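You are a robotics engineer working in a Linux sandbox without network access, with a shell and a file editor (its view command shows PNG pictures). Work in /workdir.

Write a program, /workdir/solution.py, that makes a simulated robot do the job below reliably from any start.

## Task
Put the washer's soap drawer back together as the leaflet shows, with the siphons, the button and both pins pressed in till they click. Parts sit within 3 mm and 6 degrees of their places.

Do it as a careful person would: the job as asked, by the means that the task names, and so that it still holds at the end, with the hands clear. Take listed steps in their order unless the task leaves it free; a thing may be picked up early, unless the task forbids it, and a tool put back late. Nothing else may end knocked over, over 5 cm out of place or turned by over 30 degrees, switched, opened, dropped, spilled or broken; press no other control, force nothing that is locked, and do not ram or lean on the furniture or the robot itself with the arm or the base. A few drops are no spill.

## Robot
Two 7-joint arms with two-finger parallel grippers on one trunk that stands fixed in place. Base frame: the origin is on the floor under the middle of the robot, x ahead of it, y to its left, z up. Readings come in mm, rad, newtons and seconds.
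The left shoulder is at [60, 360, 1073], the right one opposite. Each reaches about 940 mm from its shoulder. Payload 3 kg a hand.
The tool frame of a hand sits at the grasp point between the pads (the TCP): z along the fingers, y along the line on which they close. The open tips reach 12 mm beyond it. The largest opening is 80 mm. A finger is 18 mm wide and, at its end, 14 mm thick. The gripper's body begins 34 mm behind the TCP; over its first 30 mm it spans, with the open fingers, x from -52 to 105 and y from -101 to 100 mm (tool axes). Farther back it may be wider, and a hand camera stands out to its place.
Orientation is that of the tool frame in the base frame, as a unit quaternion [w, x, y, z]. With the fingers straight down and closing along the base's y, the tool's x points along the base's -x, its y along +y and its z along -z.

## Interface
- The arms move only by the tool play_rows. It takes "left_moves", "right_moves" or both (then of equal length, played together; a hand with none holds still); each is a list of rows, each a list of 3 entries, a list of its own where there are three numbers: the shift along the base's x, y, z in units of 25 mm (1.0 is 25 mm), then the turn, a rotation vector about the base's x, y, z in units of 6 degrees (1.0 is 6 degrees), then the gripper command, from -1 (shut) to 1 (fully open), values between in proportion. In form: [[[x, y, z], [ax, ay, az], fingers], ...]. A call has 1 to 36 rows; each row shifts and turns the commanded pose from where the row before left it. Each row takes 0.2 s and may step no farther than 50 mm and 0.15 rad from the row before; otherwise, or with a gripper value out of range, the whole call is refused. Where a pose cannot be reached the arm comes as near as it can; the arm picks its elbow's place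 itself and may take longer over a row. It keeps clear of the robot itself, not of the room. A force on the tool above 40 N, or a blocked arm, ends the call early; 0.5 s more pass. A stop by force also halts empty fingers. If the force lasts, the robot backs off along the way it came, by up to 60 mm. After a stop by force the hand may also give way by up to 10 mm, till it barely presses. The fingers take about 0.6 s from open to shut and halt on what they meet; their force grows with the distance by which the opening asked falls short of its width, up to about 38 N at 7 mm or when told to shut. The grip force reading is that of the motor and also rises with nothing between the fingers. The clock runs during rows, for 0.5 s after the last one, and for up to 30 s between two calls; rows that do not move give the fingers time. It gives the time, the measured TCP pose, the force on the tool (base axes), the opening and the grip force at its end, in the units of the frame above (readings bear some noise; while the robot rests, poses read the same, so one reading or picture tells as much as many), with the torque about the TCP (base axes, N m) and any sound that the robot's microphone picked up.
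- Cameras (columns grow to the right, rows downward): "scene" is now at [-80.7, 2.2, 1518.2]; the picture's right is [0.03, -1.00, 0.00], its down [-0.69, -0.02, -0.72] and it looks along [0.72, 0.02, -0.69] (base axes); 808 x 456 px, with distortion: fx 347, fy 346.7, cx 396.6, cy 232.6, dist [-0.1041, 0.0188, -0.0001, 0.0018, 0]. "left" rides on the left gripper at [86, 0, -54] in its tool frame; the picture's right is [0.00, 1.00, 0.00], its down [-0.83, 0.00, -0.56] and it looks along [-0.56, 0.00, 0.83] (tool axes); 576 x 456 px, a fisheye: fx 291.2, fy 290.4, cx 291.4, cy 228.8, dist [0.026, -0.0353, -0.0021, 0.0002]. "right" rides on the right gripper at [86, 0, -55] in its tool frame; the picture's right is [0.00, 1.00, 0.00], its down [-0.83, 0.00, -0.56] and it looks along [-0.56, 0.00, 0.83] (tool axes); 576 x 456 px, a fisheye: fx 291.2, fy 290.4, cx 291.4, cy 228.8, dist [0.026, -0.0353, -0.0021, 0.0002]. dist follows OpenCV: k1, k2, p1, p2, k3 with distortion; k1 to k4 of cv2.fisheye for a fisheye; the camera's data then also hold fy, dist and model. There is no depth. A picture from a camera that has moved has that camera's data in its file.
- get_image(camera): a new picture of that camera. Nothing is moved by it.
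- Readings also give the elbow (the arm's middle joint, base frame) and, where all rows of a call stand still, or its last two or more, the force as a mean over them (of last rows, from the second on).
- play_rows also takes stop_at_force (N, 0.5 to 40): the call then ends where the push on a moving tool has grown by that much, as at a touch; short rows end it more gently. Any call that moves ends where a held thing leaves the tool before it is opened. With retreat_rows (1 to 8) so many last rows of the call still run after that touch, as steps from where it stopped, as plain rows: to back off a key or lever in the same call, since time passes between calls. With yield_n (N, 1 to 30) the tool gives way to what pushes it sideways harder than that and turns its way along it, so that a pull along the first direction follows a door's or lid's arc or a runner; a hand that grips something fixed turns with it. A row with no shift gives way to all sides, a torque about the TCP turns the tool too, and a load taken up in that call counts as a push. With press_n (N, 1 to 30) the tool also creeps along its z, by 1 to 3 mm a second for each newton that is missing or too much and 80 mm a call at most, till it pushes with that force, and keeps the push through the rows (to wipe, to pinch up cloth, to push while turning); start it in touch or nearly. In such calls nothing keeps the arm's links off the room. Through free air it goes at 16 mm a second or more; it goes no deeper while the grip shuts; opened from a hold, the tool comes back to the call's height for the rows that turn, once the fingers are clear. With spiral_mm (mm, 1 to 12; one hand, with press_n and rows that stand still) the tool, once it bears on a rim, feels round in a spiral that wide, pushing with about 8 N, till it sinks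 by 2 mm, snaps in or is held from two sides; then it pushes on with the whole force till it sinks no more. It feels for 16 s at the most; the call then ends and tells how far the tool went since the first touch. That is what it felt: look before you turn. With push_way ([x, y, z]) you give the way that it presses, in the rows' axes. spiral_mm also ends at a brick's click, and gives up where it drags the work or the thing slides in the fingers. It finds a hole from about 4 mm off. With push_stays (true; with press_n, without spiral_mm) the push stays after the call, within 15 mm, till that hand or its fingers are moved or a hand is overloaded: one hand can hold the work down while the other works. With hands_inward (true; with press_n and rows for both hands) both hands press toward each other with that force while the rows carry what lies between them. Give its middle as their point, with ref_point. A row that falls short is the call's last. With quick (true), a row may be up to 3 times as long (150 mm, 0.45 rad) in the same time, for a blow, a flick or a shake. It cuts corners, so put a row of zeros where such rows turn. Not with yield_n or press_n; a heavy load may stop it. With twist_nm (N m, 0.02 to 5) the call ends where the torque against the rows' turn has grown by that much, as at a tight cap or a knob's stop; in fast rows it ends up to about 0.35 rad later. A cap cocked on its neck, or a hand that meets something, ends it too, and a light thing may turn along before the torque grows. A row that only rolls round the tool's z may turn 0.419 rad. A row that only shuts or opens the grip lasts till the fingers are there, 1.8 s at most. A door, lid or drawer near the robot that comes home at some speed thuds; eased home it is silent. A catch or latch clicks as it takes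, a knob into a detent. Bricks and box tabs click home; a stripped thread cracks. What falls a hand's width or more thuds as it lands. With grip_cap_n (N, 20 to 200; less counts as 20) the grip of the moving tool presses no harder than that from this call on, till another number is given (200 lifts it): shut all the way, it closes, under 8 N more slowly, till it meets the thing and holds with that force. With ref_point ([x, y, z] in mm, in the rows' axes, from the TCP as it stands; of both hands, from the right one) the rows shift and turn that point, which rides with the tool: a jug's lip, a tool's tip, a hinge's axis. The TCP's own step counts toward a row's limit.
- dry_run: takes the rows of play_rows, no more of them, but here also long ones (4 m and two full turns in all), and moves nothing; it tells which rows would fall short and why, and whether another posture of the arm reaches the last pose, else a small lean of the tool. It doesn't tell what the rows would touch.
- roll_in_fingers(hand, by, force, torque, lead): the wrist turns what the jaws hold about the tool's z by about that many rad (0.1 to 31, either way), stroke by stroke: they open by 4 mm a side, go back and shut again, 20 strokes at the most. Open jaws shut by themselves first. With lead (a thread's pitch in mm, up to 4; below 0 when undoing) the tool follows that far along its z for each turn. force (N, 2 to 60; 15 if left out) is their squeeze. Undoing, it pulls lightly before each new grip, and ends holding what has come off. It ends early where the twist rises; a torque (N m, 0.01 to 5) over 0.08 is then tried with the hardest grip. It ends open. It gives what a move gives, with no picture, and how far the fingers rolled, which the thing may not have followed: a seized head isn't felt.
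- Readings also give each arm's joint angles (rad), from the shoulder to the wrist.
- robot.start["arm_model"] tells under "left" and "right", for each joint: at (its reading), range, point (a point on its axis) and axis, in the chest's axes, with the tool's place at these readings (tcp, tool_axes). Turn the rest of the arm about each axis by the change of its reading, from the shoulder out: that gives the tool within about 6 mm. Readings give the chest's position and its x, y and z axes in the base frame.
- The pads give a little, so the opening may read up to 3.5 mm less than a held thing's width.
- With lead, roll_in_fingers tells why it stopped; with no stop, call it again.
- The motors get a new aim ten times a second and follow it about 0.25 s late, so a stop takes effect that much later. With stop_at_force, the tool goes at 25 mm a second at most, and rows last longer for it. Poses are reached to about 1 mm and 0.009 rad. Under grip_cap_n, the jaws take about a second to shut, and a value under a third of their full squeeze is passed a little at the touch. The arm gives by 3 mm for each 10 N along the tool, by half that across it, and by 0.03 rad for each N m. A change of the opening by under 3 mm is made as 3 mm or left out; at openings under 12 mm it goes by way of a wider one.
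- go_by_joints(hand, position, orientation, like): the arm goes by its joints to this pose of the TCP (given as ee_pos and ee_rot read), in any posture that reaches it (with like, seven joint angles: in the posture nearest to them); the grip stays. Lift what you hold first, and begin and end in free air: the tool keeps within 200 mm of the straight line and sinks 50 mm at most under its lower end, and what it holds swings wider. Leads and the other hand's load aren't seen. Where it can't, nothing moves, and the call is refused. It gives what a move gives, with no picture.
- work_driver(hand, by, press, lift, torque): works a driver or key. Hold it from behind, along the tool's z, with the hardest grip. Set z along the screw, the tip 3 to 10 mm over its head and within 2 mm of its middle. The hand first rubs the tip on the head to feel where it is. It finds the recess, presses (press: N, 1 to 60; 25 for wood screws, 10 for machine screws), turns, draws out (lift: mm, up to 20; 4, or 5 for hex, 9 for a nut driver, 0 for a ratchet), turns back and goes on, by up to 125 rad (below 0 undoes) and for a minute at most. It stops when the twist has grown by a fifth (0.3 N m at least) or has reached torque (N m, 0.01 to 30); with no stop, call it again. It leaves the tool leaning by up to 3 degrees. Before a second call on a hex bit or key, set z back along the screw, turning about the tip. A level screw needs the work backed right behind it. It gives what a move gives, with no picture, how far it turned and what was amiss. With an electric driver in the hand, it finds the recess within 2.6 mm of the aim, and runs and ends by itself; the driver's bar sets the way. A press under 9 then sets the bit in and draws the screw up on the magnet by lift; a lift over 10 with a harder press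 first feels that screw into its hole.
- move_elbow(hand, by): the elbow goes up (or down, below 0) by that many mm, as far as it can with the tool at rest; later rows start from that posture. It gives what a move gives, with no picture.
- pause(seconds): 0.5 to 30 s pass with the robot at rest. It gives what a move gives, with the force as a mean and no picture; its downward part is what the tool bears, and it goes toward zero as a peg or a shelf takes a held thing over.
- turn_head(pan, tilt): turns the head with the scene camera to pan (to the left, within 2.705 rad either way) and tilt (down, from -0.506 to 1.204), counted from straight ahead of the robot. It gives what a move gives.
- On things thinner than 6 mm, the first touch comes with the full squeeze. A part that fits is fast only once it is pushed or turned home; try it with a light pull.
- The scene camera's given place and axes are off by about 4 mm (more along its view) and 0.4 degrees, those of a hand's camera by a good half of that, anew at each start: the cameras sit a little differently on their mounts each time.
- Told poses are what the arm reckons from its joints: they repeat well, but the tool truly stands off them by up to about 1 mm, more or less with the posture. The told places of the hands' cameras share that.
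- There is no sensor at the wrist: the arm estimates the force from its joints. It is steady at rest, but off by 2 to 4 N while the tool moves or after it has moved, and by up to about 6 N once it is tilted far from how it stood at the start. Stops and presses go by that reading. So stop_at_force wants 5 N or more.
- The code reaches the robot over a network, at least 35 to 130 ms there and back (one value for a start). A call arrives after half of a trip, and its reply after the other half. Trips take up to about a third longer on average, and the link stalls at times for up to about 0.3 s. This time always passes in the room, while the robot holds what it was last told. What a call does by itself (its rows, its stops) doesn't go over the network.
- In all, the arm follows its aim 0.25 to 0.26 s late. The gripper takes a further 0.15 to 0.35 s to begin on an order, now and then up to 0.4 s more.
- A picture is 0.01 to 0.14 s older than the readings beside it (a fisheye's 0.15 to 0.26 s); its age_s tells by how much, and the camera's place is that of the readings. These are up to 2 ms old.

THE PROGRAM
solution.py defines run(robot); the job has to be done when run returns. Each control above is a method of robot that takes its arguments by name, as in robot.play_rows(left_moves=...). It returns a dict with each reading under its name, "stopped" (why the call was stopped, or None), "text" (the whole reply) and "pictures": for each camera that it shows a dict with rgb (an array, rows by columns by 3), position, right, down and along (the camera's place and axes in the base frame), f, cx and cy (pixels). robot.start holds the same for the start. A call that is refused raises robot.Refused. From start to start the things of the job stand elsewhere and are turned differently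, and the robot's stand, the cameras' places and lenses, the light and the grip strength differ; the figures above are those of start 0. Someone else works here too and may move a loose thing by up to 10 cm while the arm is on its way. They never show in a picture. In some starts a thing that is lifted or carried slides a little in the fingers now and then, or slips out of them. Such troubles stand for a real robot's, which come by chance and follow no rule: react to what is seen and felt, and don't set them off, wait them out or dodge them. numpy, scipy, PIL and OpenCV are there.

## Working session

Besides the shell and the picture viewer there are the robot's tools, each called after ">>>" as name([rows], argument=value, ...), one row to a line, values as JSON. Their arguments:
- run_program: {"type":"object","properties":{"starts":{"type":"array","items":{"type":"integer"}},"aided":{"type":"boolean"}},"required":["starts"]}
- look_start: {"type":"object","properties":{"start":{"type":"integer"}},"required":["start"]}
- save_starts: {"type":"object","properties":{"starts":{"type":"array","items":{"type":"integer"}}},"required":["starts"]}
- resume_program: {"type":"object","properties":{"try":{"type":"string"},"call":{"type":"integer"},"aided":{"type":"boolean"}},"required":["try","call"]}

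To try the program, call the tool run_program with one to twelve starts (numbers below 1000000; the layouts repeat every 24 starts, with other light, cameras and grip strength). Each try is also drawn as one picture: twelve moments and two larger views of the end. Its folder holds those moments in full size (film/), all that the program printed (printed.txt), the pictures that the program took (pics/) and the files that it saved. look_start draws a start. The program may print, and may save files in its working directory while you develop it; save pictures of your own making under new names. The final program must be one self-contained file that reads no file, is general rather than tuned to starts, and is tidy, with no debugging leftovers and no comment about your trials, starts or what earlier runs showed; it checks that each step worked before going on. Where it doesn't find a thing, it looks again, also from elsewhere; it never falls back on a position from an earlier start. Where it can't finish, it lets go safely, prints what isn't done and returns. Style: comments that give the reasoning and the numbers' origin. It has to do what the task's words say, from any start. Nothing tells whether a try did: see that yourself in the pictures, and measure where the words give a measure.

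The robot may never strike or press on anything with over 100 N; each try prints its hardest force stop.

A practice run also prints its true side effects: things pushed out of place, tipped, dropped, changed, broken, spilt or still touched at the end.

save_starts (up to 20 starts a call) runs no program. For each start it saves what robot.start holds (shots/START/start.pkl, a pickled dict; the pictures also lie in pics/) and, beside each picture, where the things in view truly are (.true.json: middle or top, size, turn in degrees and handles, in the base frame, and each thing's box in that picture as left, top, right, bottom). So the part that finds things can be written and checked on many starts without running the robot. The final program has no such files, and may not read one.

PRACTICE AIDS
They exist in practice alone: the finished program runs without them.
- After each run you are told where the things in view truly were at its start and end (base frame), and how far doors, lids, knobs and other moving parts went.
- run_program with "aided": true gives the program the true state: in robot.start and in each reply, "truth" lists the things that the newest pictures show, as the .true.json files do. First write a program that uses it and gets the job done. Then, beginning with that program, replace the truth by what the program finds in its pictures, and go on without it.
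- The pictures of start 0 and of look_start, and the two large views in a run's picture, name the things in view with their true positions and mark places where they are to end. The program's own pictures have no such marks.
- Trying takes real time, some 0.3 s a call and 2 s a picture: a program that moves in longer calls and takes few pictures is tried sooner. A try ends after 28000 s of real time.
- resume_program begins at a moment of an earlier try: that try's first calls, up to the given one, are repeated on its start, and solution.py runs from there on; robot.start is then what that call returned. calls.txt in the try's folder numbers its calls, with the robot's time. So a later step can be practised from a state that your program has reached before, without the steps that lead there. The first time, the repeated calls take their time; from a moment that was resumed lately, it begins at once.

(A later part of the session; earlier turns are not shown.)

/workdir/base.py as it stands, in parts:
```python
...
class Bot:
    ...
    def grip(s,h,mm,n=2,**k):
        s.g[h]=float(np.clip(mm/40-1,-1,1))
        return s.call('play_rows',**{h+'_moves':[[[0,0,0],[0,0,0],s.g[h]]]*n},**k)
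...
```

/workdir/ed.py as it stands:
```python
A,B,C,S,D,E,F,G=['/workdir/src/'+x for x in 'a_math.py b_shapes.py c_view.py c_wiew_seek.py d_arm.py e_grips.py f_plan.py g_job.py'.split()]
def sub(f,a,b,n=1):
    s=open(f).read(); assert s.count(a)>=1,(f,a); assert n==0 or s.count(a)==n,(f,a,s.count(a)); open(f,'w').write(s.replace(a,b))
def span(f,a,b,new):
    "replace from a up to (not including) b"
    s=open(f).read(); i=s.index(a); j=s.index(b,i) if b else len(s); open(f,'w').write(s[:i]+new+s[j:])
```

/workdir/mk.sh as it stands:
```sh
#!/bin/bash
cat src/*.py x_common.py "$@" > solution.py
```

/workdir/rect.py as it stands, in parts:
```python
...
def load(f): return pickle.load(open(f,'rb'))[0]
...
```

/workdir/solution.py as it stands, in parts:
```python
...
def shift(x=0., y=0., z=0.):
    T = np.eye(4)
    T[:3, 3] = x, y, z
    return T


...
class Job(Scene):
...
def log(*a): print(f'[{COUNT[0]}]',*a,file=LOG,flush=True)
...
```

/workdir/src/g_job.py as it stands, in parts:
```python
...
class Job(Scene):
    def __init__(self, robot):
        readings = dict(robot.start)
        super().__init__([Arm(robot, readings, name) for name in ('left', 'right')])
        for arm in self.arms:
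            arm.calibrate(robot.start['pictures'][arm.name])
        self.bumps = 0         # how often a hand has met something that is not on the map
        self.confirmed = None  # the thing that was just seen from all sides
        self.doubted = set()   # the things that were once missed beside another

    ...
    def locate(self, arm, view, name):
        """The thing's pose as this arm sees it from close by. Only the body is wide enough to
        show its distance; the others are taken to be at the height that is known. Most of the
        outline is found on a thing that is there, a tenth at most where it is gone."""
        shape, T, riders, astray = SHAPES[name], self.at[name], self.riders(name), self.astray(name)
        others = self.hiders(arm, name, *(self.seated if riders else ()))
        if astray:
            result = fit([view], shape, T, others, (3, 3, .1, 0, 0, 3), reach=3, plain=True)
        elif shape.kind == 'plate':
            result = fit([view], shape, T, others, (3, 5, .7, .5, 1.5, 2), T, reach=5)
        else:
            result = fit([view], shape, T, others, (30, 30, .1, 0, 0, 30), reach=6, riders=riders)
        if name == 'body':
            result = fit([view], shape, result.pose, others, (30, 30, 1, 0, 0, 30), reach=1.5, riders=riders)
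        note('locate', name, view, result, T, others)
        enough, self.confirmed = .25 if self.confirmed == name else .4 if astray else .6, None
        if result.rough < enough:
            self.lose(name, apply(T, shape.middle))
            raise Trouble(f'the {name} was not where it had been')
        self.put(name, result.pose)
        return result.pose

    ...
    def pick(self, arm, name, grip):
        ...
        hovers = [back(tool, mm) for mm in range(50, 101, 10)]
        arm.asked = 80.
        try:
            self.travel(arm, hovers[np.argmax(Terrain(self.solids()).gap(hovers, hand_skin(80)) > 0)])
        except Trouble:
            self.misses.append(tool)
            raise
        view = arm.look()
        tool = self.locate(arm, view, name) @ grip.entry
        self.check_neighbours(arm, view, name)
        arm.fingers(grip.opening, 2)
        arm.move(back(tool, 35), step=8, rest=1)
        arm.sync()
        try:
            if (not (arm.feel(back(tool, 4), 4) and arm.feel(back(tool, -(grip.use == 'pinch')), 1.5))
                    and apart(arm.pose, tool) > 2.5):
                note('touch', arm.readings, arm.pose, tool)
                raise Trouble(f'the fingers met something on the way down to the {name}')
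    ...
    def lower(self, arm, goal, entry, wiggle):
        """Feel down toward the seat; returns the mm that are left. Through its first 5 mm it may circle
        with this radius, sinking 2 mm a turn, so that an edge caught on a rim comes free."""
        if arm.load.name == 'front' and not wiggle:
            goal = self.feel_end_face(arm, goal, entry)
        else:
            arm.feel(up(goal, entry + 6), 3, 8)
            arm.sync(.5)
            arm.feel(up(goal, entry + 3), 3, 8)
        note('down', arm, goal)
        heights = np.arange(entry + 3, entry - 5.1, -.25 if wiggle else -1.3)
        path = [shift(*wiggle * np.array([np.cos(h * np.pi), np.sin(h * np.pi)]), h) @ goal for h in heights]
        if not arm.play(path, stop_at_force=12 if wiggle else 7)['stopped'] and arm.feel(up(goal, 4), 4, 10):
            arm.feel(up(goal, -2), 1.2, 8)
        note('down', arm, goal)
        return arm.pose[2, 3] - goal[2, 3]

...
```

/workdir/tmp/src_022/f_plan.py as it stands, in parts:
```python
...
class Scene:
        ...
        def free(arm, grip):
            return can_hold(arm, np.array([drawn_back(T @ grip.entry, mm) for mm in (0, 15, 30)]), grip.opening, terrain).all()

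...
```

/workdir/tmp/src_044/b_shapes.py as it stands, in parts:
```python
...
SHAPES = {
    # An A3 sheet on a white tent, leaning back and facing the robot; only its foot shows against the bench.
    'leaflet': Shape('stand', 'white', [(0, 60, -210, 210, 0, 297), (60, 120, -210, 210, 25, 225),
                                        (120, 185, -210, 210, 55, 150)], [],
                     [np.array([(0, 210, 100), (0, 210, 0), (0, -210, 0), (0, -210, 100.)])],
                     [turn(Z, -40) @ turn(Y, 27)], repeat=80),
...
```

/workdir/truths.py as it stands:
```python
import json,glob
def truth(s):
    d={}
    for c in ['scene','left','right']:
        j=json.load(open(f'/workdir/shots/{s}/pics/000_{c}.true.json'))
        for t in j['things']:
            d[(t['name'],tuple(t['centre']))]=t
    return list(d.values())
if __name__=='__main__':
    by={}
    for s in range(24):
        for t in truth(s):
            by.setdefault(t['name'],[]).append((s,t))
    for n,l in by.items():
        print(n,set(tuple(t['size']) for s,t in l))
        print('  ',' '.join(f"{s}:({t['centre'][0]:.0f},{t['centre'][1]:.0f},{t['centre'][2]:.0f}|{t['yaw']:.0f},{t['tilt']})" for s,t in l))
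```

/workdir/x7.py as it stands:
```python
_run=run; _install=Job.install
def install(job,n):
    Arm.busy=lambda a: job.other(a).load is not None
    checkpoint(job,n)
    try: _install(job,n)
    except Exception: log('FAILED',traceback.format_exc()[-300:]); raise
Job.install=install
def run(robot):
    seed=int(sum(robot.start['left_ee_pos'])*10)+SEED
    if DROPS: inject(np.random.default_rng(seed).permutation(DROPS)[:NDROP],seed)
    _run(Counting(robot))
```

```bash
cd /workdir; python - <<'E'
from ed import *
sub(G,'''show its distance; the others are taken to be at the height that is known. Most of the
        outline is found on a thing that is there, a tenth at most where it is gone."""''',
'''show its distance; the others are taken to be at the height that is known. Most of the
        outline is found on a thing that is there, a fifth or so where it is gone. Fitted parts
        hide the body's clearest edges and add faint ones, so that in the end half may be all."""''')
sub(G,'''        enough, self.confirmed = .25 if self.confirmed == name else .4 if astray else .6, None
        if result.rough < enough:
''','''        if result.rough < (.25 if self.confirmed == name else .4 if astray else .6 - .02 * len(riders)):
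''')
sub(G,'''        tool = self.locate(arm, view, name) @ grip.entry
''','''        tool, self.confirmed = self.locate(arm, view, name) @ grip.entry, None
''')
sub(G,'''# the thing that was just seen from all sides''','''# the thing that was seen from all sides since the last pick''')
sub(G,'''        with this radius, sinking 2 mm a turn, so that an edge caught on a rim comes free."""''',
'''        with this radius, sinking 2 mm a turn, so that an edge caught on a rim comes free. A plate
        does so for 10 mm, since its grooves begin 5 mm below the rim."""''')
sub(G,'''        heights = np.arange(entry + 3, entry - 5.1, -.25 if wiggle else -1.3)
''','''        depth = 10 if SHAPES[arm.load.name].kind == 'plate' else 5
        heights = np.arange(entry + 3, entry - depth - .1, -.25 if wiggle else -1.3)
''')
E
sed -n '/def feel_end_face/,/def press/p' src/g_job.py; grep -n "confirmed" src/*.py
```

```text
    def feel_end_face(self, arm, goal, entry):
        """The front's slot takes the tongue only within 1 mm of the body's end face, which stands
        5 mm higher. So it comes down 2 mm short and goes 2.8 mm too far: the loose body gives way
        at 4 N. Returns the goal from there, 0.8 mm back, in the middle of the play."""
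        inward = lambda mm: shift(*-mm * self.at['body'][:3, 0])
        arm.feel(inward(-2) @ up(goal, entry + 6), 3, 8)
        arm.sync(.5)
        if not (arm.feel(inward(-2) @ up(goal, entry + 2.5), 3, 8)
                and arm.feel(inward(2.8) @ up(goal, entry + 2.5), 1.2, 12)):
            return goal
        self.at['body'] = inward(2) @ self.at['body']
        return inward(2) @ goal

    def lower(self, arm, goal, entry, wiggle):
        """Feel down toward the seat; returns the mm that are left. Through its first 5 mm it may circle
        with this radius, sinking 2 mm a turn, so that an edge caught on a rim comes free. A plate
        does so for 10 mm, since its grooves begin 5 mm below the rim."""
        if arm.load.name == 'front' and not wiggle:
            goal = self.feel_end_face(arm, goal, entry)
        else:
            arm.feel(up(goal, entry + 6), 3, 8)
            arm.sync(.5)
            arm.feel(up(goal, entry + 3), 3, 8)
        note('down', arm, goal)
        depth = 10 if SHAPES[arm.load.name].kind == 'plate' else 5
        heights = np.arange(entry + 3, entry - depth - .1, -.25 if wiggle else -1.3)
        path = [shift(*wiggle * np.array([np.cos(h * np.pi), np.sin(h * np.pi)]), h) @ goal for h in heights]
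        if not arm.play(path, stop_at_force=12 if wiggle else 7)['stopped'] and arm.feel(up(goal, 4), 4, 10):
            arm.feel(up(goal, -2), 1.2, 8)
        note('down', arm, goal)
        return arm.pose[2, 3] - goal[2, 3]

    def press(self, arm, floor, stroke=2):
src/g_job.py:13:        self.confirmed = None  # the thing that was seen from all sides since the last pick
src/g_job.py:127:        if result.rough < (.25 if self.confirmed == name else .4 if astray else .6 - .02 * len(riders)):
src/g_job.py:184:            self.confirmed = name
src/g_job.py:250:        tool, self.confirmed = self.locate(arm, view, name) @ grip.entry, None
```

```bash
cd /workdir; cat > xf.py <<'E'
DROPS=[]; SEED=0
_line_up=Job.line_up
def line_up(job,arm,place,height):
    goal=_line_up(job,arm,place,height); n=arm.load.name
    if n in('divider','gate'):
        e=2.2*(1 if (n=='gate')^(int(arm.mount[0,3]*100)%2) else -1); log('INJECT offset',n,e); goal=goal@shift(x=e)
    return goal
Job.line_up=line_up
E
./mk.sh xf.py x7.py; python -c "import ast;ast.parse(open('solution.py').read())"
```

```text
(no output)
```

>>> run_program(starts=[164,169,150,153])

```text
start 164: the program ran to its end; ended at 338 s after 165 calls; force stops 0; side effects: none; picture: runs/050_start164/film.png
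truly, at the start (base frame, mm): soap drawer body middle [675.0, 107.0, 772.0], turned 81.0 degrees; strainer middle [667.0, 338.0, 778.0], turned -96.0 degrees; gel gate middle [662.0, 288.0, 779.0], turned -96.0 degrees; prewash divider middle [673.0, 387.0, 778.0], turned -96.0 degrees; softener cup middle [882.0, 318.0, 762.0], turned -54.0 degrees; bleach cup middle [629.0, 498.0, 762.0], turned 130.0 degrees; cup cover middle [491.0, 315.0, 749.0], turned 69.0 degrees; drawer front middle [592.0, -145.0, 775.0], turned -45.0 degrees; softener siphon middle [669.0, -377.0, 751.0], turned 41.0 degrees; bleach siphon middle [541.0, 17.0, 751.0], turned -72.0 degrees; release button middle [779.0, -119.0, 751.0], turned 72.0 degrees; locking pin middle [841.0, -338.0, 748.0], turned 3.0 degrees; locking pin middle [553.0, -326.0, 748.0], turned -179.0 degrees; pin holder middle [680.0, -300.0, 752.0], turned -90.0 degrees; draining block middle [667.0, 338.0, 751.0], turned -96.0 degrees
truly, at the end (base frame, mm): soap drawer body middle [672.0, 109.0, 772.0], turned 82.0 degrees; strainer middle [685.0, 11.0, 776.0], turned 81.0 degrees; gel gate middle [695.0, 77.0, 777.0], turned 82.0 degrees; prewash divider middle [703.0, 136.0, 777.0], turned 82.0 degrees; softener cup middle [972.0, 319.0, 762.0], turned -53.0 degrees; bleach cup middle [638.0, 147.0, 766.0], turned -99.0 degrees; cup cover middle [491.0, 315.0, 749.0], turned 69.0 degrees; drawer front middle [592.0, -145.0, 775.0], turned -45.0 degrees; softener siphon middle [669.0, -377.0, 751.0], turned 41.0 degrees; bleach siphon middle [541.0, 17.0, 751.0], turned -72.0 degrees; release button middle [779.0, -119.0, 751.0], turned 72.0 degrees; locking pin middle [841.0, -338.0, 748.0], turned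 3.0 degrees; locking pin middle [553.0, -326.0, 748.0], turned -179.0 degrees; draining block middle [667.0, 337.0, 751.0], turned -96.0 degrees
Setback: the divider does not go into its place.
Setback: the softener cup was not where it had been.
Stopped: the softener cup lies where the fingers cannot get at it.
Not fitted: softener cup, bleach siphon, softener siphon, cover, button, front, first pin, second pin.

start 169: the program ran to its end; ended at 934 s after 471 calls; force stops 0; side effects: none; picture: runs/050_start169/film.png
truly, at the start (base frame, mm): soap drawer body middle [759.0, 49.0, 772.0], turned -68.0 degrees; strainer middle [858.0, 300.0, 778.0], turned -91.0 degrees; gel gate middle [858.0, 250.0, 779.0], turned -91.0 degrees; prewash divider middle [859.0, 350.0, 778.0], turned -91.0 degrees; softener cup middle [681.0, 255.0, 762.0], turned 111.0 degrees; bleach cup middle [586.0, 440.0, 762.0], turned -25.0 degrees; cup cover middle [572.0, 81.0, 749.0], turned 106.0 degrees; drawer front middle [616.0, -176.0, 775.0], turned 130.0 degrees; softener siphon middle [580.0, -339.0, 751.0], turned 80.0 degrees; bleach siphon middle [781.0, -185.0, 751.0], turned -82.0 degrees; release button middle [844.0, -140.0, 751.0], turned 119.0 degrees; locking pin middle [899.0, -117.0, 748.0], turned -68.0 degrees; locking pin middle [605.0, -274.0, 748.0], turned 89.0 degrees; pin holder middle [780.0, -350.0, 752.0], turned -90.0 degrees
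truly, at the end (base frame, mm): soap drawer body middle [686.0, 69.0, 772.0], turned -143.0 degrees; strainer middle [746.0, 148.0, 776.0], turned 37.0 degrees; gel gate middle [692.0, 108.0, 777.0], turned 37.0 degrees; prewash divider middle [645.0, 71.0, 777.0], turned 37.0 degrees; softener cup middle [739.0, 60.0, 766.0], turned -142.0 degrees; bleach cup middle [684.0, 19.0, 766.0], turned 37.0 degrees; cup cover middle [711.0, 38.0, 804.0], turned -143.0 degrees; drawer front middle [593.0, -2.0, 775.0], turned -143.0 degrees; softener siphon middle [739.0, 60.0, 781.0], turned -151.0 degrees; bleach siphon middle [684.0, 19.0, 781.0], turned -143.0 degrees; release button middle [792.0, 100.0, 794.0], turned 115.0 degrees; locking pin middle [580.0, 41.0, 796.0], turned 133.0 degrees; locking pin middle [631.0, -26.0, 796.0], turned 120.0 degrees
Setback: the cover was not where it had been.
Setback: the second pin was not where it had been.
All parts were fitted.

start 150: the program ran to its end; ended at 776 s after 424 calls; force stops 0; side effects: none; picture: runs/050_start150/film.png
truly, at the start (base frame, mm): soap drawer body middle [600.0, 19.0, 772.0], turned 24.0 degrees; strainer middle [679.0, 295.0, 778.0], turned -101.0 degrees; gel gate middle [669.0, 246.0, 779.0], turned -101.0 degrees; prewash divider middle [689.0, 344.0, 778.0], turned -101.0 degrees; softener cup middle [530.0, 364.0, 762.0], turned 156.0 degrees; bleach cup middle [455.0, 227.0, 762.0], turned 46.0 degrees; cup cover middle [378.0, -10.0, 749.0], turned -67.0 degrees; drawer front middle [655.0, -206.0, 775.0], turned 88.0 degrees; softener siphon middle [474.0, -156.0, 751.0], turned 59.0 degrees; bleach siphon middle [418.0, -319.0, 751.0], turned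 -72.0 degrees; release button middle [686.0, -124.0, 751.0], turned -169.0 degrees; locking pin middle [770.0, -246.0, 748.0], turned -109.0 degrees; locking pin middle [763.0, -453.0, 748.0], turned 41.0 degrees; pin holder middle [580.0, -400.0, 752.0], turned -90.0 degrees; draining block middle [679.0, 295.0, 751.0], turned -101.0 degrees; leaflet middle [853.0, 16.0, 873.0], turned -90.0 degrees
truly, at the end (base frame, mm): soap drawer body middle [580.0, 53.0, 772.0], turned -172.0 degrees; strainer middle [671.0, 94.0, 776.0], turned -172.0 degrees; gel gate middle [604.0, 85.0, 777.0], turned -172.0 degrees; prewash divider middle [545.0, 75.0, 777.0], turned -172.0 degrees; softener cup middle [621.0, 19.0, 766.0], turned -172.0 degrees; bleach cup middle [553.0, 9.0, 766.0], turned 9.0 degrees; cup cover middle [587.0, 15.0, 804.0], turned 8.0 degrees; drawer front middle [463.0, 37.0, 775.0], turned -172.0 degrees; softener siphon middle [621.0, 19.0, 781.0], turned -171.0 degrees; bleach siphon middle [553.0, 9.0, 781.0], turned -170.0 degrees; release button middle [687.0, 29.0, 794.0], turned 138.0 degrees; locking pin middle [485.0, -3.0, 796.0], turned 88.0 degrees; locking pin middle [473.0, 80.0, 796.0], turned -70.0 degrees; pin holder middle [580.0, -400.0, 752.0], turned -90.0 degrees
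All parts were fitted.

start 153: the program ran to its end; ended at 818 s after 447 calls; force stops 0; side effects: none; picture: runs/050_start153/film.png
truly, at the start (base frame, mm): soap drawer body middle [703.0, -70.0, 772.0], turned 11.0 degrees; strainer middle [726.0, 332.0, 778.0], turned -80.0 degrees; gel gate middle [734.0, 283.0, 779.0], turned -80.0 degrees; prewash divider middle [717.0, 381.0, 778.0], turned -80.0 degrees; softener cup middle [613.0, 470.0, 762.0], turned 70.0 degrees; bleach cup middle [534.0, 369.0, 762.0], turned 91.0 degrees; cup cover middle [559.0, 93.0, 749.0], turned -161.0 degrees; drawer front middle [547.0, -460.0, 775.0], turned 50.0 degrees; softener siphon middle [445.0, -131.0, 751.0], turned -86.0 degrees; bleach siphon middle [656.0, -203.0, 751.0], turned -30.0 degrees; release button middle [846.0, -281.0, 751.0], turned -89.0 degrees; locking pin middle [760.0, -210.0, 748.0], turned -168.0 degrees; locking pin middle [559.0, -192.0, 748.0], turned 82.0 degrees; pin holder middle [680.0, -350.0, 752.0], turned -90.0 degrees; draining block middle [726.0, 332.0, 751.0], turned -80.0 degrees
truly, at the end (base frame, mm): soap drawer body middle [631.0, -35.0, 772.0], turned 11.0 degrees; strainer middle [541.0, -80.0, 776.0], turned 11.0 degrees; gel gate middle [608.0, -68.0, 777.0], turned -169.0 degrees; prewash divider middle [666.0, -56.0, 777.0], turned 11.0 degrees; softener cup middle [588.0, -4.0, 766.0], turned 11.0 degrees; bleach cup middle [656.0, 10.0, 766.0], turned -169.0 degrees; cup cover middle [622.0, 3.0, 804.0], turned -169.0 degrees; drawer front middle [745.0, -13.0, 775.0], turned 10.0 degrees; softener siphon middle [588.0, -4.0, 781.0], turned -177.0 degrees; bleach siphon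 middle [656.0, 10.0, 781.0], turned -173.0 degrees; release button middle [523.0, -16.0, 794.0], turned 99.0 degrees; locking pin middle [722.0, 25.0, 796.0], turned -96.0 degrees; locking pin middle [738.0, -58.0, 796.0], turned 92.0 degrees; pin holder middle [680.0, -350.0, 752.0], turned -90.0 degrees
Setback: the front was not where it had been.
All parts were fitted.
```

```bash
cd /workdir; cat dev.py | head -40; ls tmp/known*.pkl | wc -l; python - <<'E'
import pickle
k=pickle.load(open('/workdir/tmp/known0.pkl','rb')); print(type(k), list(k)[:20] if isinstance(k,dict) else len(k))
E
for s in 164 169 150 153; do echo $s; sed -n '/checkpoint divider/,/SEATED strainer/p' runs/050_start$s/log.txt | grep -E "down|SEATED" | awk '/SEATED/{print $3; n=0; next}{n++; if(n%2==0) {gsub(/[][]/," "); printf "%s ", $5}}'; done
```

```text
import pickle,glob,json,os,sys,time
for f in sorted(glob.glob('/workdir/src/*.py')): exec(compile(open(f).read(),f,'exec'))
np.set_printoptions(precision=2,suppress=True,linewidth=170)
def qpose(p,q):
    T=shift(*p); T[:3,:3]=Rotation.from_quat([*q[1:],q[0]]).as_matrix(); return T
class FakeRobot: pass
def arms_of(s):
    st=pickle.load(open(f'/workdir/shots/{s%24}/start.pkl','rb')); r=FakeRobot(); r.start=st; A={}
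    for h in ('left','right'):
        A[h]=Arm(r,dict(st),h); A[h].share=A[h].calibrate(st['pictures'][h])
        A[h].survey=[ldview(f'/workdir/sv/{s%24}/{h}{i}.pkl',A[h]) for i in range(4)]; A[h].balance(A[h].survey)
    return A
def ldview(f,arm):
    p,r=pickle.load(open(f,'rb')); arm.readings.update(r); v=arm.view(p); v.r=r; return v
def draw(view,items,sc=3,others=(),pad=25,label='',crop=True,mount=None):
    im=cv2.resize(np.ascontiguousarray(view.picture['rgb'][:,:,::-1]),None,fx=sc,fy=sc,interpolation=cv2.INTER_CUBIC); allp=[]
    for shape,T in items:
        pts,px,n,s=visible_edges(view,shape,T,others)
        if len(px)<1: continue
        m,c=find_edges(view,shape.colour,px,n,2.); allp.append(px)
        for u,mm,cc in zip(px,m,c):
            cv2.circle(im,tuple(np.round((u+.5)*sc-.5).astype(int)),1,(0,255,0) if cc>.2 and abs(mm)<1.2 else (0,0,255),-1)
    if allp and crop:
        a=np.vstack(allp); lo=np.maximum((a.min(0)-pad)*sc,0).astype(int); hi=((a.max(0)+pad)*sc).astype(int); im=im[lo[1]:hi[1],lo[0]:hi[0]]
    im=im[::-1,::-1].copy(); cv2.putText(im,label,(4,14),0,.5,(0,255,255),1); return im
def tile(ims,cols,out,maxw=1900):
    H=max(i.shape[0] for i in ims); W=max(i.shape[1] for i in ims)
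    ims=[cv2.copyMakeBorder(i,0,H-i.shape[0],0,W-i.shape[1],0) for i in ims]
    while len(ims)%cols: ims.append(ims[0]*0)
    o=np.vstack([np.hstack(ims[i:i+cols]) for i in range(0,len(ims),cols)])
    if o.shape[1]>maxw: o=cv2.resize(o,None,fx=maxw/o.shape[1],fy=maxw/o.shape[1],interpolation=cv2.INTER_AREA)
    cv2.imwrite(out,o)
def at(x,y,yaw,z=740): return shift(x,y,z)@turn(Z,yaw)
def pfit(views,make,p0,T,others=(),free=ON_BENCH,reach=3,frame=None):
    """fit shape parameters by coordinate search on the robust edge miss"""
    p=np.array(p0,float)
    def cost(p,T):
        sh=make(*p); c=0;n=0
        for v in views:
            pts,px,nm,s=visible_edges(v,sh,T,others)
24
<class 'dict'> ['leaflet', 'body', 'front', 'draining block', 'pin holder', 'divider', 'gate', 'strainer', 'bleach cup', 'softener cup', 'cover', 'bleach siphon', 'softener siphon', 'button', 'first pin', 'second pin']
164
47.4 47.8 47.4 46.9 47.6 0.3 divider
-0.8 gate
-0.7 strainer
169
48.8 0.8 divider
-0.6 gate
46.2 -0.1 strainer
150
-0.5 divider
-0.6 gate
-0.1 strainer
153
47. 0.6 divider
-0.7 gate
-0.2 strainer
```

```bash
cd /workdir && cat final.py && python final.py && wc -l solution.py && awk 'length>120' solution.py | head && python -c "import ast;ast.parse(open('solution.py').read())" && grep -n -i -E "trial|start [0-9]|run [0-9]|debug|note\(|open\(|pickle|truth" solution.py | head -20
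```

```text
"Build the clean solution.py from src/."
import glob, re, ast
text = ''
for f in sorted(glob.glob('/workdir/src/*.py')):
    s = open(f).read().strip('\n')
    text += ('\n\n\n' if text else '') + s
lines = [l for l in text.split('\n') if not re.match(r'\s*note\(', l)]
text = re.sub(r'\n{4,}', '\n\n\n', '\n'.join(lines))
text = re.sub(r'\n\n\n(    def )', r'\n\n\1', text) + '\n'
assert 'note(' not in text
ast.parse(text)
open('/workdir/solution.py', 'w').write(text)
print(len(text.split('\n')), 'lines; longest', max(map(len, text.split('\n'))))
2051 lines; longest 120
2050 solution.py
```

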